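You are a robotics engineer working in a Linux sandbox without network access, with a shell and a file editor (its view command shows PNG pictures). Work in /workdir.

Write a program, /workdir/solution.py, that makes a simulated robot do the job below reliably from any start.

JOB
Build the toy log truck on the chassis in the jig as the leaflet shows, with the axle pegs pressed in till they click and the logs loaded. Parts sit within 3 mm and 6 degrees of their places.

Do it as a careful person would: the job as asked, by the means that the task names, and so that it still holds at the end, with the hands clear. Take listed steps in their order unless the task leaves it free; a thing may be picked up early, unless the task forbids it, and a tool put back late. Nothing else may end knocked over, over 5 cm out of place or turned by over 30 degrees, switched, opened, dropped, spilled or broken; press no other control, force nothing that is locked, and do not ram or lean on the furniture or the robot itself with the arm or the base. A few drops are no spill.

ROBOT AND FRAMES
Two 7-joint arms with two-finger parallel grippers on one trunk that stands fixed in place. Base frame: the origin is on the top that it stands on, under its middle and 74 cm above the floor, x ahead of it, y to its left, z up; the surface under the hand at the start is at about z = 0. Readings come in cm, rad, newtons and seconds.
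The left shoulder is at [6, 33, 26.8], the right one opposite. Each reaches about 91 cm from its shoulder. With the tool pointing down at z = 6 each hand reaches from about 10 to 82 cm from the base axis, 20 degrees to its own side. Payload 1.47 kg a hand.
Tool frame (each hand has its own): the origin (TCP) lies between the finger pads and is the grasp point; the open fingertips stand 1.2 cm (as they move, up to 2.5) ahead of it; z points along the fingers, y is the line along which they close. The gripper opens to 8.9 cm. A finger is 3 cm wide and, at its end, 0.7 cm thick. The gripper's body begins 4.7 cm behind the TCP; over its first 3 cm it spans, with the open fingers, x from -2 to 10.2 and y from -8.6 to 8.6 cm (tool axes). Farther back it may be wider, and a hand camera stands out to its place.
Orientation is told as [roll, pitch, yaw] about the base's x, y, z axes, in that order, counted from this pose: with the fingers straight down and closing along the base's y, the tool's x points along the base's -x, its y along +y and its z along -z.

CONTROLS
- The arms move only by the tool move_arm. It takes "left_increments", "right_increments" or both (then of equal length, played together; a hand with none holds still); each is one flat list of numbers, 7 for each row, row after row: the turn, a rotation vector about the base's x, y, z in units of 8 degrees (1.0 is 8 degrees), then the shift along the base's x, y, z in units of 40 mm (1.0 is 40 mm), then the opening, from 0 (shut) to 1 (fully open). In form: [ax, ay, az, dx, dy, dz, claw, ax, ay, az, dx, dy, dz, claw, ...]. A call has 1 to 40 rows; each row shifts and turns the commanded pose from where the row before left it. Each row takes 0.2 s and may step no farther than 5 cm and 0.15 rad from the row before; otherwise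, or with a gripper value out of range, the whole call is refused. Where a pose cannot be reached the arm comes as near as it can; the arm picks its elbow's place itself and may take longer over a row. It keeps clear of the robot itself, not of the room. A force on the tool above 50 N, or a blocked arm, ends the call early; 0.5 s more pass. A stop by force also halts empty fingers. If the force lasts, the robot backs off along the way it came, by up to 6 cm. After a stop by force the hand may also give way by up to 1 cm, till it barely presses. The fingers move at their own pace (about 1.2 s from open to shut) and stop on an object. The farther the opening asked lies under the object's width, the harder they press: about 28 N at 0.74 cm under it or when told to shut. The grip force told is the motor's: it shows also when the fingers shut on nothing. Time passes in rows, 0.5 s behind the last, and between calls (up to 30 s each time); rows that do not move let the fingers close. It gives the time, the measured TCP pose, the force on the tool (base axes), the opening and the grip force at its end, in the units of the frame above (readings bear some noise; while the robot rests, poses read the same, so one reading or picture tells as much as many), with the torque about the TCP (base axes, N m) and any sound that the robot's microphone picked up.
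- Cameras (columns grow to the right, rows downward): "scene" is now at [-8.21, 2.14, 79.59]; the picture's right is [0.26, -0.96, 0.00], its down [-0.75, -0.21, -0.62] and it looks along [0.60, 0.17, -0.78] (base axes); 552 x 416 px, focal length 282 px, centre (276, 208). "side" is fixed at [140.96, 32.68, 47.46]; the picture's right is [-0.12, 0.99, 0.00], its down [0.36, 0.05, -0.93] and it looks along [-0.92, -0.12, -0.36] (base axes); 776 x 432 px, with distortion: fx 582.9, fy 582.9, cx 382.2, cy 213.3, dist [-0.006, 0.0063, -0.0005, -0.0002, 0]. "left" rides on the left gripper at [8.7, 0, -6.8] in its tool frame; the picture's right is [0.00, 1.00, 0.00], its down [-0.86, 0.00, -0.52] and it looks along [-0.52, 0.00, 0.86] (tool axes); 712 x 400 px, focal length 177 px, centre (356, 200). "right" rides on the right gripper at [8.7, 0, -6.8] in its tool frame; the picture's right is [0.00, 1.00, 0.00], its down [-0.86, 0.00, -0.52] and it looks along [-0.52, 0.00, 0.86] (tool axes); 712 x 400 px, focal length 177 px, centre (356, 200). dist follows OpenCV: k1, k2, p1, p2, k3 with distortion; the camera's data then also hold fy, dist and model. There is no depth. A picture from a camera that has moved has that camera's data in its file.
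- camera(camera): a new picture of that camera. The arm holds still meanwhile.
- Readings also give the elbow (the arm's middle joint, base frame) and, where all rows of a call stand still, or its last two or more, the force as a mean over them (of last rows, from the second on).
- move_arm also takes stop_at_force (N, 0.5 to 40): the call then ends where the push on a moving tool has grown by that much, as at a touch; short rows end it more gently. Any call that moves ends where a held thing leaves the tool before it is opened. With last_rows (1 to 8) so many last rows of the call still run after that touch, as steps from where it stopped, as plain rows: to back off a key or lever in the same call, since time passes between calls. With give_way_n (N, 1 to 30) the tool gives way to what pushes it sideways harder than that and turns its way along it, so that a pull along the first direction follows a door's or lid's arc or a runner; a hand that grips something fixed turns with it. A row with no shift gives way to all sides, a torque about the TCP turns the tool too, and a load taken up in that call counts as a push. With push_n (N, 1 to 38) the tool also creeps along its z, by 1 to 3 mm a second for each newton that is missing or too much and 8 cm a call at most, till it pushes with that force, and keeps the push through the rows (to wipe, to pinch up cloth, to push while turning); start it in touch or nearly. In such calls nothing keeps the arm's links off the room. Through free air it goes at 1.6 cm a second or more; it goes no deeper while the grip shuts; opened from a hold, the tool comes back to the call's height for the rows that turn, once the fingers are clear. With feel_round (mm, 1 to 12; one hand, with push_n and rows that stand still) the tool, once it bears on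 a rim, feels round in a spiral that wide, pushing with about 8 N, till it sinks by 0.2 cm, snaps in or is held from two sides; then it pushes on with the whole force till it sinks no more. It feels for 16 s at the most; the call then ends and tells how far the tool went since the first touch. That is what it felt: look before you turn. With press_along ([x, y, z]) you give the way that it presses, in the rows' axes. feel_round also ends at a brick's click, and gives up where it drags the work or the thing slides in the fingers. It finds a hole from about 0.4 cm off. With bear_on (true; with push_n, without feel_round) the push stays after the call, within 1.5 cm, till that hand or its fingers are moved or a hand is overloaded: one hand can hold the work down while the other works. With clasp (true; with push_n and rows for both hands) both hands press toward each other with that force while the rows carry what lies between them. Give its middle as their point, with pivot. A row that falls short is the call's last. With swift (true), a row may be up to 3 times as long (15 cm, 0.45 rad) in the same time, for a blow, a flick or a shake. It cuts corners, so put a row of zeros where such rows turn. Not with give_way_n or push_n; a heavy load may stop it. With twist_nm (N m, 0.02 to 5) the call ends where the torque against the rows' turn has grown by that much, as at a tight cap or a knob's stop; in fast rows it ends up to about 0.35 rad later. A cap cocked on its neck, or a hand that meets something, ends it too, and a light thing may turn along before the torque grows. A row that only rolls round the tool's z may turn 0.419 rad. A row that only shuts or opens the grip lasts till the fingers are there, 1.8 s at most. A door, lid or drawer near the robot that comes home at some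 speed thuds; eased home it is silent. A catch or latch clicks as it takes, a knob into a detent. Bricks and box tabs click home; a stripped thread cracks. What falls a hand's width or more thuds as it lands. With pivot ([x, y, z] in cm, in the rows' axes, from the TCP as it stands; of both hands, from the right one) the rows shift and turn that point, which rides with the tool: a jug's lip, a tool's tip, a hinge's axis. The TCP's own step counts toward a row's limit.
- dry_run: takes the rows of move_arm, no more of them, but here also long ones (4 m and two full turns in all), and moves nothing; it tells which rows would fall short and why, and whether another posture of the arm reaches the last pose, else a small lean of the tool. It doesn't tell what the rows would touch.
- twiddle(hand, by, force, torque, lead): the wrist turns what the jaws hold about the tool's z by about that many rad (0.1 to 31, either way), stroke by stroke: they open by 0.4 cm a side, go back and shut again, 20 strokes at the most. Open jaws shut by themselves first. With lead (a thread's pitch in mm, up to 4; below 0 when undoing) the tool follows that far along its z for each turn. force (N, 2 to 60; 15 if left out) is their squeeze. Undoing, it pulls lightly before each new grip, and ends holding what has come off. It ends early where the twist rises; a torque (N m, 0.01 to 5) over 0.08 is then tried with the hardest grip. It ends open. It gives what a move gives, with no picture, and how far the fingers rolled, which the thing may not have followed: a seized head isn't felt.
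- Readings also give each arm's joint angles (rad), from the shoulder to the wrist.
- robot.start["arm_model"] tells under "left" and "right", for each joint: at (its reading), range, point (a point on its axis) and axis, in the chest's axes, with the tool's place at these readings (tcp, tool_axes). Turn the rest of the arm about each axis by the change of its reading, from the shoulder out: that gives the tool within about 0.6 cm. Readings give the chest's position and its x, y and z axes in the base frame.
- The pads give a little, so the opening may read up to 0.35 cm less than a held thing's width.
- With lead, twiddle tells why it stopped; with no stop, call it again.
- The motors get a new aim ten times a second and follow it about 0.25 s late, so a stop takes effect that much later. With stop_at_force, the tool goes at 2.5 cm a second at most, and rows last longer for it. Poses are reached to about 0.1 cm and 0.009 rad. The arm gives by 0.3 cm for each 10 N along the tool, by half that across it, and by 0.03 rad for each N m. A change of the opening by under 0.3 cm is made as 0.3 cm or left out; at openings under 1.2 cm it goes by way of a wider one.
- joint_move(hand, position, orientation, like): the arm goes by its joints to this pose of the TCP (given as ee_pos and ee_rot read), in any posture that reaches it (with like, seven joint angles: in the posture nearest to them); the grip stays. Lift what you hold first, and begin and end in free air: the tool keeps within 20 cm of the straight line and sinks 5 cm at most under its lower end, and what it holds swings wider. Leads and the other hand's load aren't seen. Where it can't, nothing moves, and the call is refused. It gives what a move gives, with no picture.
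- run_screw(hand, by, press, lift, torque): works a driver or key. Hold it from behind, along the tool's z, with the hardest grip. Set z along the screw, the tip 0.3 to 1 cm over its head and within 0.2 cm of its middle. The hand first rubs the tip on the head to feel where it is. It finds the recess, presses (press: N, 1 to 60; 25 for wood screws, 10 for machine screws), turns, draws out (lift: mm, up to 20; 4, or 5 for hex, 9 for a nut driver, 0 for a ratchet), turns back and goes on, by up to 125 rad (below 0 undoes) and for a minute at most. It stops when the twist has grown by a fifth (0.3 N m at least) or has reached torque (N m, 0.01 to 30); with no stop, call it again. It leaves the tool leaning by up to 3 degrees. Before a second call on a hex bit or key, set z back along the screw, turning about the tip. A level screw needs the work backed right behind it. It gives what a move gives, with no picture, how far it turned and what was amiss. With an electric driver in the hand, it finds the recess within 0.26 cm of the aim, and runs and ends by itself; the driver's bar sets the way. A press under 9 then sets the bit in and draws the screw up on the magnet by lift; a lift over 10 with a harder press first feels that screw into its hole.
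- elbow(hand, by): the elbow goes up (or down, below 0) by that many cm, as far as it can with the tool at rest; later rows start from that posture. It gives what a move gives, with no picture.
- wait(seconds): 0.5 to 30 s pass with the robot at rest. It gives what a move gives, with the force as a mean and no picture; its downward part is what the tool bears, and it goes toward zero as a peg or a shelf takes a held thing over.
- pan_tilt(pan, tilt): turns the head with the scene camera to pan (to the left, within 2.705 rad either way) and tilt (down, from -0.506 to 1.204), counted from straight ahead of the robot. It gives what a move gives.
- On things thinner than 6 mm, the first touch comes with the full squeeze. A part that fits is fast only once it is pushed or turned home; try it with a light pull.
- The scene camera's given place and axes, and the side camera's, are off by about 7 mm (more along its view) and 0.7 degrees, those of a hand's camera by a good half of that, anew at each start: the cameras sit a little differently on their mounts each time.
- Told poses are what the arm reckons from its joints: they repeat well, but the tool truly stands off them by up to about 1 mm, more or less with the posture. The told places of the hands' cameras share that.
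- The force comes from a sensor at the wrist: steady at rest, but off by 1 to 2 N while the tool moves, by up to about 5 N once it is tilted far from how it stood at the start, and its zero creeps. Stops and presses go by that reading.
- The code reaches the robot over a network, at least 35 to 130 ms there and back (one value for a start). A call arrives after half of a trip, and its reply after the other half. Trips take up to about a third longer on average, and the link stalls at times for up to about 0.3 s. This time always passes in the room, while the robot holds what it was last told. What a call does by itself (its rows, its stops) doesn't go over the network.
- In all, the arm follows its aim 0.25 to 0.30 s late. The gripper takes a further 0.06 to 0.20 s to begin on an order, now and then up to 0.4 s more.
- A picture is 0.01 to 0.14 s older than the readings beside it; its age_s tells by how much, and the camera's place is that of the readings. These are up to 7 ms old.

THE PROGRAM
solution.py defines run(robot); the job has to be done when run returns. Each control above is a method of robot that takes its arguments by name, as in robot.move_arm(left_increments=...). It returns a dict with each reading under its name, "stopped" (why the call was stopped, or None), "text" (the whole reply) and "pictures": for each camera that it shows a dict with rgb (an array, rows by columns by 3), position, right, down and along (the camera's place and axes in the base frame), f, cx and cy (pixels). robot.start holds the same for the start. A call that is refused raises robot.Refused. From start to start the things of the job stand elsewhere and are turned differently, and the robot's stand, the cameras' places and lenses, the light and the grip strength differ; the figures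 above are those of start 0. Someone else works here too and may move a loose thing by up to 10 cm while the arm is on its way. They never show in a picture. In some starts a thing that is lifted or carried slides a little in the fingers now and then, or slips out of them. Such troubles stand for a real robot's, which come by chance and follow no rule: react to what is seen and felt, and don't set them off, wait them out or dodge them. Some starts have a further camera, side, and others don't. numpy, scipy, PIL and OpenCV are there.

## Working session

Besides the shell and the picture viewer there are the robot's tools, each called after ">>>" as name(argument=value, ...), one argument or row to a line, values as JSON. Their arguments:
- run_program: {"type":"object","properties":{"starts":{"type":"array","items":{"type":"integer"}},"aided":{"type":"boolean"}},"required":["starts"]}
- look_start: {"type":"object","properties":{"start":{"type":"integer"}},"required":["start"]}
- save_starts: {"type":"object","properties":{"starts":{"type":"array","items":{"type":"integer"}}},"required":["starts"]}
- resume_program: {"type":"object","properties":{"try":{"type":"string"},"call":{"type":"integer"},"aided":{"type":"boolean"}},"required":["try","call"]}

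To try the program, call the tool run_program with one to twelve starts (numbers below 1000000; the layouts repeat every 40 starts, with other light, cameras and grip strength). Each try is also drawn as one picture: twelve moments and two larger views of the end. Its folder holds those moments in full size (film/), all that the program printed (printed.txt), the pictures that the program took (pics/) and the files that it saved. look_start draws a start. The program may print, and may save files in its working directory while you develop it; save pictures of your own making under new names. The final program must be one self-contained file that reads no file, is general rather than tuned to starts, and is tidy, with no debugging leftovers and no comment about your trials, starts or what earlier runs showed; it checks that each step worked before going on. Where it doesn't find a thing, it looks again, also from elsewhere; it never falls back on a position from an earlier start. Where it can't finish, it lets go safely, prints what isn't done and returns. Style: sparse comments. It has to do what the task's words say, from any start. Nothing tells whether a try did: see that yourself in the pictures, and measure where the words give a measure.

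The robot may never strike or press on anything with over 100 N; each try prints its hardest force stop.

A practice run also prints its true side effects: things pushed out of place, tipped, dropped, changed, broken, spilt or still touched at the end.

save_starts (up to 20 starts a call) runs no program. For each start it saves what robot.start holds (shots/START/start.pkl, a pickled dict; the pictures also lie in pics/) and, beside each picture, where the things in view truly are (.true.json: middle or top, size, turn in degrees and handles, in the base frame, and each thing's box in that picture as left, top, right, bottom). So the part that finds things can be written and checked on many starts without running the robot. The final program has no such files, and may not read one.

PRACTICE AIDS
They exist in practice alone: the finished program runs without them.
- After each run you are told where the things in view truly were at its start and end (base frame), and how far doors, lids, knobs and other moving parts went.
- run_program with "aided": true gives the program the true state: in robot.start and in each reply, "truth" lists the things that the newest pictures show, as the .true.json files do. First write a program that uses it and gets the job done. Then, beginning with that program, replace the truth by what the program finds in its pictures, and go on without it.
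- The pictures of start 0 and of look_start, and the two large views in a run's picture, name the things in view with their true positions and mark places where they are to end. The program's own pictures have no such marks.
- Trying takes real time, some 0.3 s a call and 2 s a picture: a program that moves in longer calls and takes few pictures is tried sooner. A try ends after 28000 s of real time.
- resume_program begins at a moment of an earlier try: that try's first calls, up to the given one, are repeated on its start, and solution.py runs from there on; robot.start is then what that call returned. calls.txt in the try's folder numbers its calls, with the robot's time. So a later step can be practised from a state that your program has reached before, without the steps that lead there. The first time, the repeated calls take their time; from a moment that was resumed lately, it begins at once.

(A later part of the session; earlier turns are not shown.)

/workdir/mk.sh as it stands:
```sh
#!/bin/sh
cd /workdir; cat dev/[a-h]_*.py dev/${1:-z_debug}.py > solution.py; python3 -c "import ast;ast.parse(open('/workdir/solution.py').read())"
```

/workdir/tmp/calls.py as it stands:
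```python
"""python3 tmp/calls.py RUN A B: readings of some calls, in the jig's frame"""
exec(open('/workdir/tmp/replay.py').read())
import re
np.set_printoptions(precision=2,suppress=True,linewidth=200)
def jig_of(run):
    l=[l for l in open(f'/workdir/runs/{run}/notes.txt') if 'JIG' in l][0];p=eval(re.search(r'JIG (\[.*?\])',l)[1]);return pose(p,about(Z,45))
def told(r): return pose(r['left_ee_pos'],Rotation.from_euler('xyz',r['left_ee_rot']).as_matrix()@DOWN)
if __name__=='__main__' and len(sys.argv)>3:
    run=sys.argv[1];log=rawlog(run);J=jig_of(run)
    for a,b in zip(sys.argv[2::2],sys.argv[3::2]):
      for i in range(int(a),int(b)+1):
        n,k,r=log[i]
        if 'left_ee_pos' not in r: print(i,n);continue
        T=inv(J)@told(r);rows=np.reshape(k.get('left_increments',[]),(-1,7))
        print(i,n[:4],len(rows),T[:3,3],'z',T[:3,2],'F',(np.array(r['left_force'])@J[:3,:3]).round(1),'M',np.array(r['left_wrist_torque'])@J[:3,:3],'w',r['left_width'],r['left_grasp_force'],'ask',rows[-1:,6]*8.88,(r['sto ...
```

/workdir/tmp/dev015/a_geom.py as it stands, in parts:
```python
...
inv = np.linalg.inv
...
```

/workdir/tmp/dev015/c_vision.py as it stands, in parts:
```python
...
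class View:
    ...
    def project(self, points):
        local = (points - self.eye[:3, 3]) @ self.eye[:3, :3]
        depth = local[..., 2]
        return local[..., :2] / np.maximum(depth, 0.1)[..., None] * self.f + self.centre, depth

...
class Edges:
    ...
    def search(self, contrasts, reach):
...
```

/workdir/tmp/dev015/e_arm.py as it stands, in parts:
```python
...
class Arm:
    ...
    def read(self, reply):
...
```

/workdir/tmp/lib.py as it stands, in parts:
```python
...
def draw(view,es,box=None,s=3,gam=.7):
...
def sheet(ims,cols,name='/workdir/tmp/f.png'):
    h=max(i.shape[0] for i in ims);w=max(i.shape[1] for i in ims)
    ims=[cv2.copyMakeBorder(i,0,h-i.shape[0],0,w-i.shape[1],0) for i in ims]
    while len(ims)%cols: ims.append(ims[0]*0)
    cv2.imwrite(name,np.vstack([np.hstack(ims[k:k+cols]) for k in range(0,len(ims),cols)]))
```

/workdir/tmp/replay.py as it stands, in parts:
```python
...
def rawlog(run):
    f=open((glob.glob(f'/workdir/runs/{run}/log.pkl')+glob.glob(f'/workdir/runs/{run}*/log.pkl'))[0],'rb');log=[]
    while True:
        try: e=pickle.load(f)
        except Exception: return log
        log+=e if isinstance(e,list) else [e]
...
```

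>>> run_program(
  starts=[0,3,14,19,20,26,33,36],
  aided=true,
)

```text
start 0: the program ran to its end; ended at 2349 s after 1369 calls; force stops 0; side effects: truck peg on the floor; picture: runs/015_start0/film.png
truly, at the start (base frame, cm): log truck cab middle [81.1, 19.3, 3.6], turned 34.0 degrees; walnut truck wheel middle [66.8, 8.8, 3.9], turned 45.0 degrees; walnut truck wheel middle [41.3, 34.2, 3.9], turned 45.0 degrees; walnut truck wheel middle [61.1, 3.1, 3.9], turned 45.0 degrees; walnut truck wheel middle [35.7, 28.6, 3.9], turned 45.0 degrees; red stake middle [72.1, 3.5, 4.3], turned 135.0 degrees; red stake middle [68.2, -0.4, 4.3], turned 135.0 degrees; red stake middle [76.0, -0.4, 4.3], turned 135.0 degrees; red stake middle [72.1, -4.3, 4.3], turned 135.0 degrees; oak toy log middle [31.2, 34.6, 2.5], turned 135.0 degrees; oak toy log middle [27.3, 38.5, 2.5], turned 135.0 degrees; oak toy log middle [39.3, 47.0, 2.5], turned 135.0 degrees; headed axle peg middle [74.9, 17.0, 3.2], turned -136.0 degrees; headed axle peg middle [49.6, 42.3, 3.2], turned -135.0 degrees; headed axle peg middle [71.3, 13.5, 3.2], turned -136.0 degrees; headed axle peg middle [46.1, 38.8, 3.2], turned -135.0 degrees
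truly, at the end (base frame, cm): log truck cab middle [64.8, -9.7, 4.3], turned -45.0 degrees; walnut truck wheel middle [61.9, 23.0, 3.9], turned -128.0 degrees; walnut truck wheel middle [55.5, 29.4, 3.9], turned -135.0 degrees; walnut truck wheel middle [52.9, 13.9, 3.9], turned 46.0 degrees; walnut truck wheel middle [46.5, 20.3, 3.9], turned 50.0 degrees; red stake middle [72.1, 3.5, 4.3], turned 135.0 degrees; red stake middle [68.2, -0.4, 4.3], turned 135.0 degrees; red stake middle [76.0, -0.4, 4.3], turned 135.0 degrees; red stake middle [72.1, -4.3, 4.3], turned 135.0 degrees; oak toy log middle [31.2, 34.6, 2.5], turned 135.0 degrees; oak toy log middle [27.3, 38.5, 2.5], turned 135.0 degrees; oak toy log middle [39.3, 47.0, 2.5], turned 135.0 degrees; headed axle peg middle [61.7, 23.4, 3.9], turned -135.0 degrees; headed axle peg middle [64.8, 54.4, -73.4], turned 87.0 degrees; headed axle peg middle [52.7, 14.2, 3.9], turned -134.0 degrees; headed axle peg middle [46.8, 20.0, 3.9], turned -134.0 degrees
Setback: the wheel slipped out of the fingers
Setback: the wheel slipped out of the fingers
Setback: forced shove
Setback: the peg slipped out of the fingers
Setback: the hand was stopped on its way
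Setback: no peg is to be found
Setback: no peg is to be found
Setback: no peg is to be found
Setback: no peg is to be found
Not in place: 1 x peg, 4 x stake, 3 x log, 1 x cab

start 3: the program ran to its end; ended at 1320 s after 763 calls; force stops 0; side effects: none; picture: runs/015_start3/film.png
truly, at the start (base frame, cm): log truck cab middle [84.2, 15.4, 4.3], turned -51.0 degrees; walnut truck wheel middle [66.8, 15.9, 3.9], turned 45.0 degrees; walnut truck wheel middle [41.3, 41.3, 3.9], turned 45.0 degrees; walnut truck wheel middle [61.1, 10.2, 3.9], turned 45.0 degrees; walnut truck wheel middle [35.7, 35.7, 3.9], turned 45.0 degrees; red stake middle [72.1, 10.6, 4.3], turned 135.0 degrees; red stake middle [68.2, 6.7, 4.3], turned 135.0 degrees; red stake middle [76.0, 6.7, 4.3], turned 135.0 degrees; red stake middle [72.1, 2.8, 4.3], turned 135.0 degrees; oak toy log middle [31.2, 41.7, 2.5], turned 135.0 degrees; oak toy log middle [27.3, 45.6, 2.5], turned 135.0 degrees; oak toy log middle [39.3, 54.0, 2.5], turned 135.0 degrees; headed axle peg middle [74.9, 24.1, 3.2], turned -136.0 degrees; headed axle peg middle [49.6, 49.4, 3.2], turned -135.0 degrees; headed axle peg middle [71.3, 20.6, 3.2], turned -136.0 degrees; headed axle peg middle [46.1, 45.9, 3.2], turned -135.0 degrees
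truly, at the end (base frame, cm): log truck cab middle [58.4, 33.0, 8.1], turned 135.0 degrees; walnut truck wheel middle [62.0, 30.1, 3.9], turned -134.0 degrees; walnut truck wheel middle [55.5, 36.5, 3.9], turned -135.0 degrees; walnut truck wheel middle [46.5, 27.5, 3.9], turned 46.0 degrees; walnut truck wheel middle [52.9, 21.0, 3.9], turned -135.0 degrees; red stake middle [51.2, 30.0, 6.8], turned 165.0 degrees; red stake middle [45.6, 24.3, 6.8], turned 150.0 degrees; red stake middle [55.6, 25.8, 6.8], turned 150.0 degrees; red stake middle [50.0, 20.1, 6.8], turned -120.0 degrees; oak toy log middle [51.5, 24.2, 6.3], turned 135.0 degrees; oak toy log middle [49.6, 26.0, 6.3], turned -45.0 degrees; oak toy log middle [50.6, 25.2, 8.1], turned 135.0 degrees; headed axle peg middle [61.7, 30.4, 3.9], turned -135.0 degrees; headed axle peg middle [55.8, 36.2, 3.9], turned -135.0 degrees; headed axle peg middle [52.7, 21.3, 3.9], turned -134.0 degrees; headed axle peg middle [46.8, 27.1, 3.9], turned -135.0 degrees
Setback: the wheel slipped out of the fingers
Setback: forced shove
Setback: the peg slipped out of the fingers
Setback: forced shove
Setback: the stake slipped out of the fingers
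Setback: the fingers met something at the stake
Setback: the fingers met something at the stake
Setback: the log slipped out of the fingers
Setback: the log could not be put in from where it lay
The truck is built.

start 14: the program ran to its end; ended at 1064 s after 696 calls; force stops 0; side effects: none; picture: runs/015_start14/film.png
truly, at the start (base frame, cm): log truck cab middle [51.9, -3.9, 4.3], turned 156.0 degrees; walnut truck wheel middle [59.7, -5.4, 3.9], turned 45.0 degrees; walnut truck wheel middle [34.3, 20.1, 3.9], turned 45.0 degrees; walnut truck wheel middle [54.0, -11.0, 3.9], turned 45.0 degrees; walnut truck wheel middle [28.6, 14.4, 3.9], turned 45.0 degrees; red stake middle [65.1, -10.6, 4.3], turned 135.0 degrees; red stake middle [61.2, -14.5, 4.3], turned 135.0 degrees; red stake middle [68.9, -14.5, 4.3], turned 135.0 degrees; red stake middle [65.0, -18.4, 4.3], turned 135.0 degrees; oak toy log middle [24.1, 20.5, 2.5], turned 135.0 degrees; oak toy log middle [20.2, 24.3, 2.5], turned 135.0 degrees; oak toy log middle [32.2, 32.8, 2.5], turned 135.0 degrees; headed axle peg middle [67.8, 2.9, 3.2], turned -136.0 degrees; headed axle peg middle [42.5, 28.2, 3.2], turned -135.0 degrees; headed axle peg middle [64.2, -0.6, 3.2], turned -136.0 degrees; headed axle peg middle [39.0, 24.6, 3.2], turned -135.0 degrees
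truly, at the end (base frame, cm): log truck cab middle [51.4, 11.7, 8.1], turned 135.0 degrees; walnut truck wheel middle [54.9, 8.8, 3.9], turned -136.0 degrees; walnut truck wheel middle [45.9, -0.2, 3.9], turned -135.0 degrees; walnut truck wheel middle [39.4, 6.2, 3.9], turned 46.0 degrees; walnut truck wheel middle [48.5, 15.3, 3.9], turned -135.0 degrees; red stake middle [44.1, 8.8, 6.8], turned 150.0 degrees; red stake middle [38.5, 3.2, 6.8], turned 120.0 degrees; red stake middle [48.4, 4.5, 6.8], turned -180.0 degrees; red stake middle [42.8, -1.1, 6.8], turned 90.0 degrees; oak toy log middle [42.5, 4.8, 6.3], turned 135.0 degrees; oak toy log middle [43.4, 3.8, 8.0], turned -46.0 degrees; oak toy log middle [44.5, 3.0, 6.3], turned 135.0 degrees; headed axle peg middle [54.6, 9.1, 3.9], turned -135.0 degrees; headed axle peg middle [48.8, 15.0, 3.9], turned -135.0 degrees; headed axle peg middle [45.6, 0.1, 3.9], turned -135.0 degrees; headed axle peg middle [39.8, 5.9, 3.9], turned -135.0 degrees
Setback: the wheel slipped out of the fingers
Setback: the wheel slipped out of the fingers
Setback: the cab slipped out of the fingers
Setback: the log slipped out of the fingers
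Setback: forced shove
The truck is built.

start 19: the program ran to its end; ended at 1121 s after 718 calls; force stops 0; side effects: none; picture: runs/015_start19/film.png
truly, at the start (base frame, cm): log truck cab middle [63.0, -4.5, 4.3], turned 82.0 degrees; walnut truck wheel middle [66.8, 8.8, 3.9], turned 45.0 degrees; walnut truck wheel middle [41.3, 34.2, 3.9], turned 45.0 degrees; walnut truck wheel middle [61.1, 3.1, 3.9], turned 45.0 degrees; walnut truck wheel middle [35.7, 28.6, 3.9], turned 45.0 degrees; red stake middle [72.1, 3.5, 4.3], turned 135.0 degrees; red stake middle [68.2, -0.4, 4.3], turned 135.0 degrees; red stake middle [76.0, -0.4, 4.3], turned 135.0 degrees; red stake middle [72.1, -4.3, 4.3], turned 135.0 degrees; oak toy log middle [31.2, 34.6, 2.5], turned 135.0 degrees; oak toy log middle [27.3, 38.5, 2.5], turned 135.0 degrees; oak toy log middle [39.3, 47.0, 2.5], turned 135.0 degrees; headed axle peg middle [74.9, 17.0, 3.2], turned -136.0 degrees; headed axle peg middle [49.6, 42.3, 3.2], turned -135.0 degrees; headed axle peg middle [71.3, 13.5, 3.2], turned -136.0 degrees; headed axle peg middle [46.1, 38.8, 3.2], turned -135.0 degrees
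truly, at the end (base frame, cm): log truck cab middle [58.4, 25.9, 8.1], turned 135.0 degrees; walnut truck wheel middle [62.0, 23.0, 3.9], turned -135.0 degrees; walnut truck wheel middle [55.5, 29.4, 3.9], turned -135.0 degrees; walnut truck wheel middle [52.9, 13.9, 3.9], turned 45.0 degrees; walnut truck wheel middle [46.5, 20.4, 3.9], turned 160.0 degrees; red stake middle [51.2, 23.0, 6.8], turned 165.0 degrees; red stake middle [45.6, 17.3, 6.8], turned 165.0 degrees; red stake middle [55.5, 18.7, 6.8], turned -134.0 degrees; red stake middle [49.9, 13.0, 6.8], turned 150.0 degrees; oak toy log middle [51.5, 17.0, 6.3], turned 136.0 degrees; oak toy log middle [49.7, 18.9, 6.3], turned 135.0 degrees; oak toy log middle [50.6, 17.9, 8.1], turned -44.0 degrees; headed axle peg middle [61.7, 23.3, 3.9], turned -135.0 degrees; headed axle peg middle [55.8, 29.1, 3.9], turned -135.0 degrees; headed axle peg middle [52.7, 14.2, 3.9], turned -134.0 degrees; headed axle peg middle [46.8, 20.0, 3.9], turned -135.0 degrees
Setback: the wheel slipped out of the fingers
Setback: forced shove
Setback: the stake slipped out of the fingers
Setback: the log slipped out of the fingers
Setback: forced shove
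Setback: the log slipped out of the fingers
Setback: forced shove
The truck is built.

start 20: the program ran to its end; ended at 1102 s after 670 calls; force stops 0; side effects: none; picture: runs/015_start20/film.png
truly, at the start (base frame, cm): log truck cab middle [82.9, 18.4, 3.5], turned -147.0 degrees; walnut truck wheel middle [59.7, 15.9, 3.9], turned 45.0 degrees; walnut truck wheel middle [34.3, 41.3, 3.9], turned 45.0 degrees; walnut truck wheel middle [54.1, 10.2, 3.9], turned 45.0 degrees; walnut truck wheel middle [28.6, 35.7, 3.9], turned 45.0 degrees; red stake middle [65.1, 10.6, 4.3], turned 135.0 degrees; red stake middle [61.2, 6.7, 4.3], turned 135.0 degrees; red stake middle [68.9, 6.7, 4.3], turned 135.0 degrees; red stake middle [65.1, 2.8, 4.3], turned 135.0 degrees; oak toy log middle [24.1, 41.7, 2.5], turned 135.0 degrees; oak toy log middle [20.2, 45.6, 2.5], turned 135.0 degrees; oak toy log middle [32.2, 54.0, 2.5], turned 135.0 degrees; headed axle peg middle [67.8, 24.1, 3.2], turned -136.0 degrees; headed axle peg middle [42.5, 49.4, 3.2], turned -135.0 degrees; headed axle peg middle [64.2, 20.6, 3.2], turned -136.0 degrees; headed axle peg middle [39.0, 45.9, 3.2], turned -135.0 degrees
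truly, at the end (base frame, cm): log truck cab middle [51.4, 32.9, 8.1], turned 135.0 degrees; walnut truck wheel middle [54.9, 30.1, 3.9], turned -135.0 degrees; walnut truck wheel middle [48.5, 36.5, 3.9], turned -135.0 degrees; walnut truck wheel middle [45.9, 21.1, 3.9], turned 45.0 degrees; walnut truck wheel middle [39.4, 27.5, 3.9], turned 45.0 degrees; red stake middle [44.2, 30.0, 6.8], turned 150.0 degrees; red stake middle [38.6, 24.4, 6.8], turned 150.0 degrees; red stake middle [42.9, 20.2, 6.8], turned -180.0 degrees; red stake middle [48.6, 25.8, 6.8], turned 180.0 degrees; oak toy log middle [42.7, 26.0, 6.3], turned 135.0 degrees; oak toy log middle [43.5, 25.0, 8.0], turned 135.0 degrees; oak toy log middle [44.5, 24.2, 6.3], turned 135.0 degrees; headed axle peg middle [54.6, 30.4, 3.9], turned -135.0 degrees; headed axle peg middle [48.8, 36.2, 3.9], turned -134.0 degrees; headed axle peg middle [45.6, 21.3, 3.9], turned -135.0 degrees; headed axle peg middle [39.7, 27.2, 3.9], turned -135.0 degrees
Setback: the wheel slipped out of the fingers
Setback: forced shove
Setback: the cab slipped out of the fingers
Setback: the stake slipped out of the fingers
Setback: forced shove
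Setback: the log slipped out of the fingers
The truck is built.

start 26: the program ran to its end; ended at 755 s after 499 calls; force stops 0; side effects: none; picture: runs/015_start26/film.png
truly, at the start (base frame, cm): log truck cab middle [87.0, 9.2, 4.3], turned 98.0 degrees; walnut truck wheel middle [66.8, 8.8, 3.9], turned 45.0 degrees; walnut truck wheel middle [41.3, 34.2, 3.9], turned 45.0 degrees; walnut truck wheel middle [61.1, 3.1, 3.9], turned 45.0 degrees; walnut truck wheel middle [35.7, 28.6, 3.9], turned 45.0 degrees; red stake middle [72.1, 3.5, 4.3], turned 135.0 degrees; red stake middle [68.2, -0.4, 4.3], turned 135.0 degrees; red stake middle [76.0, -0.4, 4.3], turned 135.0 degrees; red stake middle [72.1, -4.3, 4.3], turned 135.0 degrees; oak toy log middle [31.2, 34.6, 2.5], turned 135.0 degrees; oak toy log middle [27.3, 38.5, 2.5], turned 135.0 degrees; oak toy log middle [39.3, 47.0, 2.5], turned 135.0 degrees; headed axle peg middle [74.9, 17.0, 3.2], turned -136.0 degrees; headed axle peg middle [49.6, 42.3, 3.2], turned -135.0 degrees; headed axle peg middle [71.3, 13.5, 3.2], turned -136.0 degrees; headed axle peg middle [46.1, 38.8, 3.2], turned -135.0 degrees
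truly, at the end (base frame, cm): log truck cab middle [58.4, 25.9, 8.1], turned 135.0 degrees; walnut truck wheel middle [62.0, 23.0, 3.9], turned -135.0 degrees; walnut truck wheel middle [55.6, 29.5, 3.9], turned -135.0 degrees; walnut truck wheel middle [52.9, 13.9, 3.9], turned 45.0 degrees; walnut truck wheel middle [46.5, 20.3, 3.9], turned 48.0 degrees; red stake middle [51.3, 22.9, 6.8], turned 165.0 degrees; red stake middle [45.6, 17.3, 6.8], turned 165.0 degrees; red stake middle [75.4, 0.3, 5.4], turned 137.0 degrees; red stake middle [72.1, -4.3, 4.3], turned 135.0 degrees; oak toy log middle [31.2, 34.6, 2.5], turned 135.0 degrees; oak toy log middle [27.3, 38.5, 2.5], turned 135.0 degrees; oak toy log middle [39.3, 47.0, 2.5], turned 135.0 degrees; headed axle peg middle [55.8, 29.1, 3.9], turned -134.0 degrees; headed axle peg middle [46.8, 20.0, 3.9], turned -135.0 degrees; headed axle peg middle [52.7, 14.2, 3.9], turned -135.0 degrees; headed axle peg middle [61.7, 23.3, 3.9], turned 45.0 degrees
Setback: the peg slipped out of the fingers
Setback: the peg slipped out of the fingers
Setback: the cab slipped out of the fingers
Setback: the stake slipped out of the fingers
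Setback: forced shove
Setback: the hand was stopped on its way
Setback: the hand was stopped on its way
Setback: the hand was stopped on its way
Setback: the hand was stopped on its way
Not in place: 2 x stake, 3 x log

start 33: the program ran to its end; ended at 819 s after 534 calls; force stops 0; side effects: none; picture: runs/015_start33/film.png
truly, at the start (base frame, cm): log truck cab middle [51.4, 8.0, 4.3], turned -94.0 degrees; walnut truck wheel middle [66.8, 15.9, 3.9], turned 45.0 degrees; walnut truck wheel middle [41.3, 41.3, 3.9], turned 45.0 degrees; walnut truck wheel middle [61.1, 10.2, 3.9], turned 45.0 degrees; walnut truck wheel middle [35.7, 35.7, 3.9], turned 45.0 degrees; red stake middle [72.1, 10.6, 4.3], turned 135.0 degrees; red stake middle [68.2, 6.7, 4.3], turned 135.0 degrees; red stake middle [76.0, 6.7, 4.3], turned 135.0 degrees; red stake middle [72.1, 2.8, 4.3], turned 135.0 degrees; oak toy log middle [31.2, 41.7, 2.5], turned 135.0 degrees; oak toy log middle [27.3, 45.6, 2.5], turned 135.0 degrees; oak toy log middle [39.3, 54.0, 2.5], turned 135.0 degrees; headed axle peg middle [74.9, 24.1, 3.2], turned -136.0 degrees; headed axle peg middle [49.6, 49.4, 3.2], turned -135.0 degrees; headed axle peg middle [71.3, 20.6, 3.2], turned -136.0 degrees; headed axle peg middle [46.1, 45.9, 3.2], turned -135.0 degrees
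truly, at the end (base frame, cm): log truck cab middle [51.4, 7.9, 4.3], turned -94.0 degrees; walnut truck wheel middle [62.0, 30.0, 3.9], turned -135.0 degrees; walnut truck wheel middle [55.5, 36.5, 3.9], turned -135.0 degrees; walnut truck wheel middle [53.0, 21.0, 3.9], turned 45.0 degrees; walnut truck wheel middle [46.6, 27.4, 3.9], turned 46.0 degrees; red stake middle [72.2, 10.6, 4.3], turned 135.0 degrees; red stake middle [68.3, 6.7, 4.3], turned 135.0 degrees; red stake middle [76.0, 6.7, 4.3], turned 135.0 degrees; red stake middle [72.2, 2.8, 4.3], turned 135.0 degrees; oak toy log middle [31.2, 41.6, 2.5], turned 135.0 degrees; oak toy log middle [27.3, 45.5, 2.5], turned 135.0 degrees; oak toy log middle [39.3, 54.0, 2.5], turned 135.0 degrees; headed axle peg middle [77.8, 9.1, 2.0], turned 33.0 degrees; headed axle peg middle [46.9, 27.1, 3.9], turned 46.0 degrees; headed axle peg middle [52.7, 21.3, 3.9], turned -135.0 degrees; headed axle peg middle [61.8, 30.3, 3.9], turned 46.0 degrees
Setback: the wheel does not go in
Setback: the peg slipped out of the fingers
Setback: the peg slipped out of the fingers
Setback: the peg did not click
Setback: forced shove
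Setback: the peg could not be put in from where it lay
Setback: the peg could not be put in from where it lay
Setback: the peg could not be put in from where it lay
Setback: the peg could not be put in from where it lay
Setback: the peg could not be put in from where it lay
Not in place: 1 x peg, 4 x stake, 3 x log, 1 x cab

start 36: the program ran to its end; ended at 1198 s after 750 calls; force stops 0; side effects: none; picture: runs/015_start36/film.png
truly, at the start (base frame, cm): log truck cab middle [63.7, 3.0, 4.3], turned 62.0 degrees; walnut truck wheel middle [59.7, -12.4, 3.9], turned 45.0 degrees; walnut truck wheel middle [34.3, 13.0, 3.9], turned 45.0 degrees; walnut truck wheel middle [54.0, -18.1, 3.9], turned 45.0 degrees; walnut truck wheel middle [28.6, 7.4, 3.9], turned 45.0 degrees; red stake middle [65.1, -17.7, 4.3], turned 135.0 degrees; red stake middle [61.2, -21.6, 4.3], turned 135.0 degrees; red stake middle [68.9, -21.6, 4.3], turned 135.0 degrees; red stake middle [65.0, -25.5, 4.3], turned 135.0 degrees; oak toy log middle [24.1, 13.4, 2.5], turned 135.0 degrees; oak toy log middle [20.2, 17.3, 2.5], turned 135.0 degrees; oak toy log middle [32.2, 25.8, 2.5], turned 135.0 degrees; headed axle peg middle [67.8, -4.2, 3.2], turned -136.0 degrees; headed axle peg middle [42.5, 21.1, 3.2], turned -135.0 degrees; headed axle peg middle [64.2, -7.7, 3.2], turned -136.0 degrees; headed axle peg middle [39.0, 17.6, 3.2], turned -135.0 degrees
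truly, at the end (base frame, cm): log truck cab middle [51.4, 4.7, 8.1], turned 135.0 degrees; walnut truck wheel middle [54.9, 1.8, 3.9], turned 45.0 degrees; walnut truck wheel middle [48.5, 8.2, 3.9], turned -135.0 degrees; walnut truck wheel middle [39.4, -0.8, 3.9], turned 45.0 degrees; walnut truck wheel middle [45.8, -7.2, 3.9], turned -136.0 degrees; red stake middle [44.1, 1.9, 6.8], turned -164.0 degrees; red stake middle [38.5, -3.8, 6.8], turned 72.0 degrees; red stake middle [48.5, -2.5, 6.8], turned -166.0 degrees; red stake middle [42.8, -8.1, 6.8], turned 90.0 degrees; oak toy log middle [44.2, -4.1, 6.3], turned -45.0 degrees; oak toy log middle [42.6, -2.1, 6.3], turned 135.0 degrees; oak toy log middle [43.5, -3.0, 8.1], turned 135.0 degrees; headed axle peg middle [48.8, 7.9, 3.9], turned 45.0 degrees; headed axle peg middle [39.7, -1.1, 3.9], turned -135.0 degrees; headed axle peg middle [45.5, -6.9, 3.9], turned -135.0 degrees; headed axle peg middle [54.6, 2.1, 3.9], turned 157.0 degrees
Setback: the wheel slipped out of the fingers
Setback: forced shove
Setback: the cab did not stay where it was put
Setback: the peg slipped out of the fingers
Setback: forced shove
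Setback: the peg slipped out of the fingers
Setback: the log slipped out of the fingers
The truck is built.
```

```bash
cd /workdir; ./mk.sh; f() { sed -n "/^\[$2 /,/^\[$3 /p" runs/015_start$1/notes.txt | grep -v -E " creep |OVERVIEW| stock " | sed 's/ jig \[.*//; s/  */ /g; s/left hand out of reach, approached as far as the arm can//' | cut -c1-150; }; grep -E "SETBACK|TEXT.*reach|DROP|shove|found|aside" runs/015_start26/notes.txt | sed 's/ jig \[.*//; s/  */ /g; s/left hand out of reach, approached as far as the arm can//' | cut -c1-150 | tail -16; echo; grep -E "SETBACK|TEXT.*reach|DROP|shove|found|aside|TAKE peg|pressed" runs/015_start33/notes.txt | sed 's/ jig \[.*//; s/  */ /g' | cut -c1-150 | tail -24 | head -20; echo;  grep -E "SETBACK|TEXT.*reach|DROP|shove|aside|thud" runs/015_start0/notes.txt | sed 's/ jig \[.*//; s/  */ /g; s/left hand out of reach, approached as far as the arm can//' | cut -c1-150 | head -20
```

```text
[313 470s] found <-0.08 -0.08 -0.12 t83 y-8> peg [ 3.95 14.19 2.23] [ 79.2 39.7 -59.7] 0.93
[356 535s] DROP cab 20
[357 540s] SETBACK the cab slipped out of the fingers 0.00
[390 597s] found <-0.18 -0.12 -0.03 t0 y83> cab [ 8.29 -9.84 1.42] [-0.2 0.2 -6.7] 0.81
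[458 680s] SETBACK the stake slipped out of the fingers 0.00
[486 729s] found <-0.19 -0.08 -0.00 t0 y92> stake [ 0.07 -30.07 3.81] [ 0.3 0.1 173. ] 0.86
[486 729s] shove stake [-1.58 3.12 0. ] [0. 0. 0.] 116.91 F [-0.4 0.4 0.3] w 8.87
[491 744s] SETBACK forced shove 0.00
[495 751s] TEXT move_arm : row 4 (row 4: the arm is stretched; short by 3.2 cm and 0.0 rad)
[495 751s] SETBACK the hand was stopped on its way 0.00
[496 752s] TEXT move_arm : row 2 (row 2: the arm is stretched; short by 2.7 cm and 0.0 rad)
[496 752s] SETBACK the hand was stopped on its way 0.00
[497 753s] TEXT move_arm : row 2 (row 2: the arm is stretched; short by 1.9 cm and 0.0 rad)
[497 753s] SETBACK the hand was stopped on its way 0.00
[498 754s] TEXT move_arm : row 2 (row 2: the arm is stretched; short by 1.0 cm and 0.0 rad)
[498 754s] SETBACK the hand was stopped on its way 0.00

[212 292s] TAKE peg [ 6.5 -19. 3.21] px -1.20 depth 1.15 head -90 lean 15 roll 0 st 0.86 bend 0.70 tw 44 cost 2.3 w 1.46 room 1.6
[244 331s] pressed peg [-0.01 0.21 0.02] [-0.7 -0. -0.2] 1.00 F [-0.4 -9.3 -1.1] w 0.0
[248 335s] TAKE peg [ 11.5 -19. 3.21] px -1.20 depth 1.15 head -90 lean 15 roll 0 st 0.91 bend 0.81 tw 47 cost 2.4 w 1.46 room 1.6
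[254 344s] DROP peg 5
[255 346s] SETBACK the peg slipped out of the fingers 0.00
[284 398s] found <-1.77 18.96 1.02 t91 y-179> peg [13.36 -2.23 1.98] [ 71.8 71.2 -61.5] 0.40
[292 411s] found <-19.84 2.80 2.95 t89 y-183> peg [13.75 -7.95 0.48] [ 66.6 103.1 -70.6] 0.78
[292 411s] TAKE peg [ 6.5 19. 3.21] px -0.95 depth 1.15 head 90 lean 0 roll 0 st 0.52 bend 0.53 tw -114 cost 2.7 w 1.46 room 1.6
[328 464s] pressed peg [ 0.05 -0.02 0.01] [-1.1 -0.2 -0.5] 1.00 F [-0.5 -9. 3.9] w 0.0
[332 468s] TAKE peg [11.5 19. 3.21] px 0.95 depth 1.15 head -90 lean 0 roll 0 st 0.59 bend 0.58 tw 69 cost 1.8 w 1.46 room 1.6
[338 479s] DROP peg 2
[339 481s] SETBACK the peg slipped out of the fingers 0.00
[370 536s] found <0.08 -0.04 -0.18 t122 y-32> peg [10.75 20.45 2.55] [-75.8 110.9 59.9] 0.95
[370 536s] TAKE peg [10.75 20.45 2.55] px -1.20 depth 0.45 head 88 lean -2 roll -0 st 0.56 bend 0.56 tw -105 cost 8.4 w 1.46 room 1.6
[406 587s] pressed peg [-0.02 1.1 -0.02] [1.5 0.8 0.7] 0.00 F [ 0. 23.1 8.8] w 0.0
[409 591s] SETBACK the peg did not click 0.00
[438 642s] found <0.10 -0.10 -0.11 t91 y-1> peg [-6.25 6.65 3.87] [-57.3 89.5 85.8] 0.85
[452 662s] pressed peg [-0.01 -0.18 0.03] [0.7 0.4 0.2] 1.00 F [0.1 8.3 1.8] w 0.0
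[456 665s] SETBACK forced shove 0.00
[473 695s] SETBACK the peg could not be put in from where it lay 0.00

[0 0s] DROPS {2, 3, 14, 7}
[65 121s] DROP wheel 3
[66 124s] SETBACK the wheel slipped out of the fingers 0.00
[117 211s] DROP wheel 6
[118 213s] SETBACK the wheel slipped out of the fingers 0.00
[150 270s] shove wheel [ 3.25 -1.29 0. ] [0. 0. 0.] 338.34 F [ 0.4 -0.1 0.1] w 8.87
[156 286s] SETBACK forced shove 0.00
[259 448s] aside cab [ 0.05 -0.18 0.11] [-0.2 0.1 -0.1] 0.88 F [0.3 0.3 0.2] w 8.87
[347 558s] DROP peg 3
[348 560s] SETBACK the peg slipped out of the fingers 0.00
[349 562s] TEXT move_arm heard: thud
[561 923s] TEXT move_arm : row 14 (row 14: the arm would meet the robot's body; short by 0.2 cm and 0.14 rad)
[561 923s] SETBACK the hand was stopped on its way 0.00
[809 1357s] SETBACK no peg is to be found 0.00
[1068 1809s] SETBACK no peg is to be found 0.00
[1350 2310s] SETBACK no peg is to be found 0.00
[1368 2346s] SETBACK no peg is to be found 0.00
```

```bash
cd /workdir; cat tmp/replay.py | head -30; cat tmp/lib.py | head -30; ls runs/015_start33/pics | sed -n '1,3p'; sed -n '/^\[2[5-9][0-9] /p' runs/015_start33/notes.txt | grep -E "found|TEXT" | cut -c1-150
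```

```text
exec(open('/workdir/tmp/lib.py').read())
def rawlog(run):
    f=open((glob.glob(f'/workdir/runs/{run}/log.pkl')+glob.glob(f'/workdir/runs/{run}*/log.pkl'))[0],'rb');log=[]
    while True:
        try: e=pickle.load(f)
        except Exception: return log
        log+=e if isinstance(e,list) else [e]
def load(run):
    log=rawlog(run)
    for n,k,r in log:
        for p in (r.get('pictures') or {}).values(): p['rgb']=cv2.imdecode(p['rgb'],1)
    return log
class End(Exception): pass
class Replay:
    class Refused(Exception): pass
    def __init__(s,log): s.log=log;s.start=log[0][2];s.i=0
    def __getattr__(s,name):
        def call(**k):
            s.i+=1
            if s.i>=len(s.log) or s.log[s.i][0]!=name: raise End(f'{s.i} {name}')
            if 'refused' in s.log[s.i][2]: raise s.Refused(s.log[s.i][2]['refused'])
            return s.log[s.i][2]
        return call
def survey_views(log,hand='left'):
    "calibrated cell and a view for each picture of that hand, by call number"
    c=Cell(Replay(log));c.jig=rough_jig([View(log[0][2]['pictures'][n]) for n in('scene','left','right')])[1]
    vs={};w=8.87;c.arm.camera=NOM
    for i,(n,k,r) in enumerate(log):
        w=r.get(hand+'_width',w)
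        if n=='camera' and hand in r['pictures']: v=View(r['pictures'][hand]);v.width=w;vs[i]=v
import sys,glob,pickle,time
for f in sorted(glob.glob('/workdir/dev/[a-h]_*.py')): exec(compile(open(f).read(),f,'exec'))
np.set_printoptions(precision=3,suppress=True,linewidth=170)
NOM=pose((8.64,0,-6.86),np.array([[0,-.8557,-.5174],[1,0,0],[0,-.5174,.8557]]));NOM[:3,:3]=Rotation.from_matrix(NOM[:3,:3]).as_matrix()
def draw(view,es,box=None,s=3,gam=.7):
    x0,y0,x1,y1=box or (0,0,*view.size)
    im=cv2.resize(view.rgb[y0:y1,x0:x1,::-1].astype('u1'),None,fx=s,fy=s,interpolation=cv2.INTER_CUBIC)
    im=(255*(im/255.)**gam).astype('u1')
    for e in es:
        for p,n,d,w in zip(e.pixels,e.across,e.shift,e.weight):
            a=(p-[x0,y0]+.5)*s-.5;b=a+n*d*s
            if w>.1: cv2.line(im,tuple((a*16).astype(int)),tuple((b*16).astype(int)),(0,255,255),1,cv2.LINE_AA,4)
            cv2.circle(im,tuple((a*16).astype(int)),14,(0,255,0) if w>.1 else (0,0,255),-1,cv2.LINE_AA,4)
    return im
def sheet(ims,cols,name='/workdir/tmp/f.png'):
    h=max(i.shape[0] for i in ims);w=max(i.shape[1] for i in ims)
    ims=[cv2.copyMakeBorder(i,0,h-i.shape[0],0,w-i.shape[1],0) for i in ims]
    while len(ims)%cols: ims.append(ims[0]*0)
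    cv2.imwrite(name,np.vstack([np.hstack(ims[k:k+cols]) for k in range(0,len(ims),cols)]))
000_left.json
000_left.png
000_right.json
[284 398s] found <-1.77 18.96 1.02 t91 y-179> peg [13.36 -2.23  1.98] [ 71.8  71.2 -61.5] 0.40 jig [ 0.04  0.02 -0.  ] 0.61
[292 411s] found <-19.84 2.80 2.95 t89 y-183> peg [13.75 -7.95  0.48] [ 66.6 103.1 -70.6] 0.78 jig [ 0. -0. -0.] 0.67
```

```bash
cd /workdir; cat >> tmp/calls.py <<'E'
def show(run,calls,mark,half=45,s=4):
    "crops of the hand pictures of some calls round a place (jig frame)"
    import re
    log=rawlog(run);J=jig_of(run);l=[l for l in open(f'/workdir/runs/{run}/notes.txt') if 'JIG' in l][0];cam=NOM.copy();cam[:3,3]=[float(x) for x in re.search(r'cam \[(.*?)\]',l)[1].split()];ims=[];T=None
    for i,(n,k,r) in enumerate(log):
        if 'left_ee_pos' in r and n!='camera': T=told(r)
        if i in calls and n=='camera':
            p=r['pictures']['left'];p={**p,'rgb':cv2.imdecode(p['rgb'],1)};v=View(p);v.eye=inv(J)@T@cam;c=v.project(np.array(mark,float))[0].round().astype(int)
            c=np.clip(c,half,v.size-half);ims.append(draw(v,[],(*(c-half),*(c+half)),s,1))
    sheet(ims,len(ims))
E
python3 - <<'E'
exec(open('/workdir/tmp/calls.py').read())
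show('015_start33',range(286,293),(13.75,-7.95,.5),50,3)
E
```

```text
(no output)
```

View /workdir/tmp/f.png

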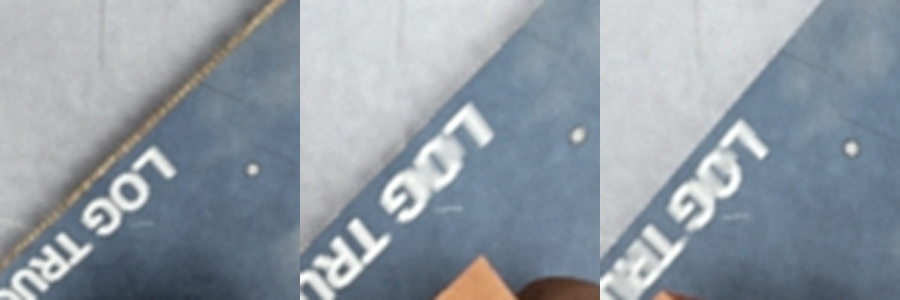

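```bash
cd /workdir; cat > tmp/n.sh <<'E'
#!/bin/sh
# tmp/n.sh RUN FROM TO [exclude]
awk -v a=$2 -v b=$3 '{n=substr($1,2)+0} n>=a&&n<=b' /workdir/runs/$1/notes.txt | grep -v -E "OVERVIEW| stock | creep ${4:+|$4}" | sed 's/ jig \[.*//; s/  */ /g; s/left hand out of reach, approached as far as the arm can//; s/ [0-9]*s\]/]/' | cut -c1-150
E
chmod +x tmp/n.sh; grep -n SETBACK runs/015_start3/notes.txt runs/015_start36/notes.txt runs/015_start33/notes.txt | grep -E "met some|stay|go in" | cut -c1-110; tmp/n.sh 015_start33 27 112 | head -34
```

```text
runs/015_start3/notes.txt:300:[558 902s] SETBACK the fingers met something at the stake 0.00
runs/015_start3/notes.txt:316:[576 941s] SETBACK the fingers met something at the stake 0.00
runs/015_start36/notes.txt:92:[191 318s] SETBACK the cab did not stay where it was put 0.00
runs/015_start33/notes.txt:98:[158 206s] SETBACK the wheel does not go in 0.00
[27] found <0.08 -0.05 -0.15 t0 y-139> cab [-16.52 -12.68 1.47] [ 0.1 0.2 131.3] 0.89
[27] TAKE wheel [ 0. -18. 3.9] px -1.20 depth 0.75 head -90 lean 0 roll -0 st 0.87 bend 0.95 tw 29 cost 2.6 w 4.98 room 1.6
[30] pick <0.09 -0.08 0.02 t90 y0> wheel [-0.05 0.09 -0.07] [-0.1 -0. 0.1] 1.00
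[36] held <0.04 0.04 -0.01 t90 y-180> wheel [0.02 0.02 0.02] [-0.7 -0. 0.1] 0.92
[41] insert wheel [ 0.08 0. -0.04] [-0.1 0. -0. ] -0.04 F [-1.2 1.2 4. ] w 4.96
[45] done <0.04 0.02 -0.11 t90 y-180> wheel [-0.04 -0.04 0.04] [ 0.2 -0. 1.5] 0.79
[45] TAKE wheel [ 0. 18. 3.9] px 1.20 depth 0.75 head -90 lean 0 roll 0 st 0.44 bend 0.51 tw 60 cost 2.9 w 4.98 room 1.6
[48] pick <-0.04 -0.04 -0.10 t90 y0> wheel [-0.05 0.03 -0.02] [ 0.2 -0. 0.3] 1.00
[53] held <0.02 -0.07 -0.00 t90 y-179> wheel [ 0.01 0.03 -0.01] [-0.1 -0. -0.1] 1.00
[58] insert wheel [ 0.04 0. -0.04] [-0.2 0.1 -0.2] -0.05 F [-1.7 1.6 4.2] w 4.96
[62] done <0.02 -0.06 -0.05 t90 y-180> wheel [-0.04 0.03 -0.04] [ 0.1 -0. -0.5] 1.00
[62] TAKE wheel [-8. 18. 3.9] px 1.20 depth 0.75 head -90 lean 0 roll 0 st 0.33 bend 0.50 tw 52 cost 2.7 w 4.98 room 1.6
[65] pick <0.05 -0.05 -0.11 t90 y0> wheel [-0.06 0.03 -0.01] [ 0.2 -0. 0.1] 0.99
[70] held <-0.01 -0.06 -0.06 t90 y1> wheel [ 0.02 0.02 -0.01] [ 0.1 0. -0.1] 1.00
[75] insert wheel [ 0.08 -0.02 -0.06] [-0.4 -0.2 -0.3] -0.07 F [-1.1 2.2 5.2] w 4.96
[79] done <0.01 -0.07 -0.08 t90 y0> wheel [-0.03 0.1 -0.02] [ 0.6 -0. -0.2] 0.99
[79] TAKE wheel [ -8. -18. 3.9] px -1.20 depth 0.75 head -90 lean 0 roll -0 st 0.82 bend 0.86 tw 22 cost 2.5 w 4.98 room 1.6
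[82] pick <0.04 -0.08 -0.02 t90 y0> wheel [-0.06 0.07 -0.03] [ 0.2 -0. -0. ] 0.99
[88] held <0.03 0.07 -0.15 t90 y1> wheel [0.01 0.02 0.03] [-0.1 -0. 0. ] 0.68
[93] insert wheel [0.02 0.02 0.43] [-0.1 0.1 0.1] 0.44 F [-1. -1.1 4. ] w 4.96
[95] held <0.05 -0.04 -0.05 t89 y3> wheel [0. 0.01 0. ] [ 0. -0. -0.1] 0.54
[100] insert wheel [-0.03 0.12 0.51] [-0.1 -0.3 -0.2] 0.51 F [ 0. -1.4 5. ] w 4.96
[102] held <0.07 0.10 -0.08 t91 y-4> wheel [-0. -0. -0.01] [-1.3 -0. -0.4] 0.58
[108] insert wheel [-0.03 -0. 0.41] [ 0.5 -0.3 0.2] 0.40 F [0.3 0.3 5.7] w 4.96
[110] held <0.05 -0.04 -0.14 t89 y5> wheel [0.02 0.02 0.04] [-0.2 -0. -0. ] 0.67
```

```bash
cd /workdir; tmp/n.sh 015_start33 111 212 | cut -c1-125| head -24; python3 tmp/calls.py 015_start33 89 93 96 100 104 108 | cut -c1-120
```

```text
[116] insert wheel [-0.02 0.09 0.5 ] [-0.3 -0. -0. ] 0.50 F [-1.3 -2.8 4.8] w 4.96
[118] held <-0.02 0.00 -0.14 t92 y-9> wheel [-0.01 -0.03 -0.05] [-2.1 -0. -0.6] 0.55
[123] insert wheel [ 0.05 -0.18 0.47] [0.4 0.3 0.1] 0.46 F [-1. 1.6 6.1] w 4.96
[125] held <0.03 -0.04 -0.09 t90 y-1> wheel [-0. -0.01 0.01] [-1.1 -0. -0.4] 0.62
[133] insert wheel [-0. 0.11 0.48] [-0.9 -0.6 -0.3] 0.50 F [-0.1 -5.4 7.3] w 4.96
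[135] held <0.04 0.04 -0.11 t91 y-4> wheel [ 0.02 -0. 0.03] [-1.3 -0. -0.4] 0.57
[140] insert wheel [ 0.06 -0.23 0.55] [ 0.1 -0. 0.2] 0.55 F [-0.7 2.3 6.9] w 4.96
[142] held <0.07 0.01 -0.08 t89 y4> wheel [-0.01 -0. -0.03] [0.5 0. 0.1] 0.65
[149] insert wheel [0.14 0.14 0.5 ] [-1. -0.5 -0.7] 0.52 F [-2.4 -4.9 4.5] w 4.96
[151] held <0.04 0.02 -0.09 t91 y-5> wheel [ 0. 0.01 -0.01] [-0.4 -0. -0.2] 0.56
[156] insert wheel [-0.01 -0.41 0.51] [ 0. -0.3 -0.1] 0.50 F [-0.4 2.3 6.9] w 4.96
[158] SETBACK the wheel does not go in 0.00
[195] found <0.02 -0.05 -0.14 t90 y0> wheel [ 0.3 -11.44 3.98] [ 73.6 61.9 -62. ] 0.97
[195] TAKE wheel [ 0.3 -11.44 3.98] px -0.95 depth 0.75 head -90 lean 0 roll -0 st 0.78 bend 0.81 tw 32 cost 2.8 w 4.98 room 
[198] pick <0.02 -0.11 -0.05 t90 y0> wheel [ 0.01 0.07 -0.09] [0.3 0. 0.2] 0.99
[203] held <0.10 -0.02 -0.11 t90 y-1> wheel [ 0.02 -0. -0.02] [-0.4 0. 0.1] 0.71
[208] insert wheel [-0.01 -0.03 -0.01] [-0.1 -0.1 -0. ] -0.01 F [-0.7 2.3 7. ] w 4.96
[212] done <0.02 -0.02 -0.06 t90 y0> wheel [ 0.05 -0.02 -0.02] [ 0.4 0. -0.3] 0.82
[212] TAKE peg [ 6.5 -19. 3.21] px -1.20 depth 1.15 head -90 lean 15 roll 0 st 0.86 bend 0.70 tw 44 cost 2.3 w 1.46 room 1.6
89 move 1 [-6.54 -5.68  6.26] z [ 0.26 -0.   -0.97] F [ 0.5 -2.3  0.4] M [-0.07  0.03 -0.03] w 4.96 22.3 ask [4.08]  
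90 move 1 [-6.53 -5.69  6.1 ] z [ 0.26  0.   -0.97] F [ 0.2 -0.8  0.1] M [-0.1   0.03 -0.03] w 4.96 22.4 ask [4.08]  
91 move 4 [-6.53 -5.76  5.84] z [ 0.26  0.   -0.97] F [ 0.1 -0.6 -0.1] M [-0.12  0.01 -0.05] w 4.96 22.6 ask [4.08] stop
92 move 1 [-6.56 -5.74  5.84] z [ 0.26 -0.   -0.97] F [-0.4 -1.6  1.6] M [-0.11  0.01 -0.07] w 4.96 22.4 ask [4.08]  
93 move 1 [-6.55 -5.76  5.83] z [ 0.26  0.   -0.97] F [-1.  -1.1  4. ] M [-0.06  0.03 -0.03] w 4.96 22.3 ask [4.08]  
96 move 1 [-6.55 -5.67  6.23] z [ 0.26  0.   -0.97] F [ 1.3 -2.8 -0.2] M [-0.14 -0.01 -0.05] w 4.96 22.0 ask [4.08]  
97 move 4 [-6.61 -5.64  5.9 ] z [ 0.26  0.   -0.97] F [-0.1 -2.2 -0.2] M [-0.11  0.01 -0.04] w 4.96 22.5 ask [4.08] stop
98 move 1 [-6.6  -5.64  5.89] z [ 0.26  0.   -0.97] F [-1.  -1.3  3.8] M [-0.01  0.04  0.  ] w 4.96 22.1 ask [4.08]  
99 move 1 [-6.6  -5.63  5.9 ] z [ 0.26 -0.   -0.97] F [ 0.7 -3.   1.4] M [-0.09  0.02 -0.05] w 4.96 22.4 ask [4.08]  
100 move 1 [-6.6  -5.64  5.89] z [ 0.26  0.   -0.96] F [-0.  -1.4  5. ] M [ 0.    0.01 -0.02] w 4.96 22.2 ask [4.08]  
104 move 1 [-6.53 -5.72  6.11] z [ 0.26  0.03 -0.96] F [ 1.  -1.7 -0.2] M [-0.15 -0.02 -0.07] w 4.96 22.7 ask [4.08]  
105 move 4 [-6.6  -5.72  5.82] z [ 0.26  0.04 -0.97] F [ 0.1 -0.3  0.8] M [-0.11  0.04 -0.04] w 4.96 22.2 ask [4.08] sto
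106 move 1 [-6.59 -5.73  5.82] z [ 0.26  0.04 -0.96] F [0.  0.7 2.6] M [-0.06  0.03 -0.02] w 4.96 22.3 ask [4.08]  
107 move 1 [-6.58 -5.76  5.8 ] z [ 0.26  0.04 -0.96] F [-0.8  0.7  5.7] M [0.   0.04 0.  ] w 4.96 23.3 ask [4.08]  
108 move 1 [-6.58 -5.75  5.8 ] z [ 0.26  0.04 -0.96] F [0.3 0.3 5.7] M [-0.01  0.   -0.03] w 4.96 21.6 ask [4.08]  
```

```bash
cd /workdir; tmp/n.sh 015_start3 520 600 | cut -c1-135; python3 tmp/calls.py 015_start3 556 559 575 577 | cut -c1-120; tmp/n.sh 015_start36 150 225 | cut -c1-135
```

```text
[520] SETBACK the stake slipped out of the fingers 0.00
[554] found <0.04 0.02 -0.11 t90 y-162> stake [ -2.83 -19.68 2.1 ] [-81.8 64.5 84.4] 0.93
[554] TAKE stake [ -2.83 -19.68 2.1 ] px 0.60 depth 0.45 head -72 lean 1 roll 0 st 0.79 bend 0.77 tw 9 cost 29.1 w 1.18 room 1.6
[557] pick <0.03 0.03 -0.09 t90 y-162> stake [ 0.01 -0.01 -0.03] [ 0.6 0.2 -0. ] 0.99
[558] SETBACK the fingers met something at the stake 0.00
[572] TAKE stake [ -2.83 -19.68 2.1 ] px 0.60 depth 0.45 head -72 lean 1 roll 0 st 0.79 bend 0.77 tw 9 cost 29.3 w 1.18 room 1.6
[575] pick <0.04 0.01 -0.07 t90 y-162> stake [-0. 0. -0.06] [ 0.6 0.2 -0.1] 0.98
[576] SETBACK the fingers met something at the stake 0.00
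[592] TAKE stake [ -2.83 -19.68 2.1 ] px 0.60 depth 0.45 head -72 lean 1 roll 0 st 0.79 bend 0.77 tw 9 cost 29.9 w 1.18 room 1.6
[595] pick <0.03 0.02 -0.09 t90 y-162> stake [ 0. -0. -0.04] [ 0.6 0.2 -0.1] 0.99
556 move 2 [ -4.07 -16.26   8.61] z [ 0.01 -0.02 -1.  ] F [0.2 0.6 0.3] M [-0.08  0.04  0.01] w 2.77 0.0 ask [2.78]  
557 camera
558 move 2 [ -4.   -16.14   4.39] z [ 0.01 -0.02 -1.  ] F [0.7 0.3 0.8] M [0.   0.06 0.03] w 2.71 0.0 ask [2.78] stopped
559 move 4 [ -3.98 -16.13   7.35] z [ 0.01 -0.02 -1.  ] F [0.4 0.7 0.3] M [-0.07  0.07  0.02] w 2.77 0.3 ask [2.78]  
575 camera
576 move 2 [ -4.02 -16.21   4.4 ] z [ 0.01 -0.02 -1.  ] F [0.1 0.4 0.7] M [-0.02  0.08  0.01] w 2.81 0.1 ask [2.78] stop
577 move 3 [ -4.09 -16.19   7.42] z [ 0.01 -0.02 -1.  ] F [0.2 0.6 0.2] M [-0.06  0.04  0.01] w 2.81 0.0 ask [2.78]  
[172] found <-0.12 0.01 -0.10 t173 y-83> wheel [-8.24 21.16 2.38] [171.5 19. -0.8] 0.86
[172] TAKE cab [-16. -11.44 1.44] px 0.00 depth 1.15 head -90 lean 0 roll 0 st 0.87 bend 0.96 tw -7 cost 1.6 w 4.2 room 1.6
[175] pick <-0.06 -0.08 -0.16 t0 y-90> cab [-0.01 0.01 0.04] [ 0.2 -0.2 0.2] 0.91
[191] aside cab [ 0.05 -0.14 0.07] [ 1.5 0.6 -1. ] 0.01 F [-0. -0.1 -0.7] w 8.88
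[191] SETBACK the cab did not stay where it was put 0.00
[224] found <-0.03 -0.05 -0.15 t0 y-89> cab [-8.02 12.17 1.44] [ -0.2 -0. -178.6] 0.94
[224] TAKE cab [-8.02 12.17 1.44] px 0.00 depth 1.15 head -89 lean 0 roll 0 st 0.50 bend 0.59 tw -1 cost 1.4 w 4.2 room 1.6
```

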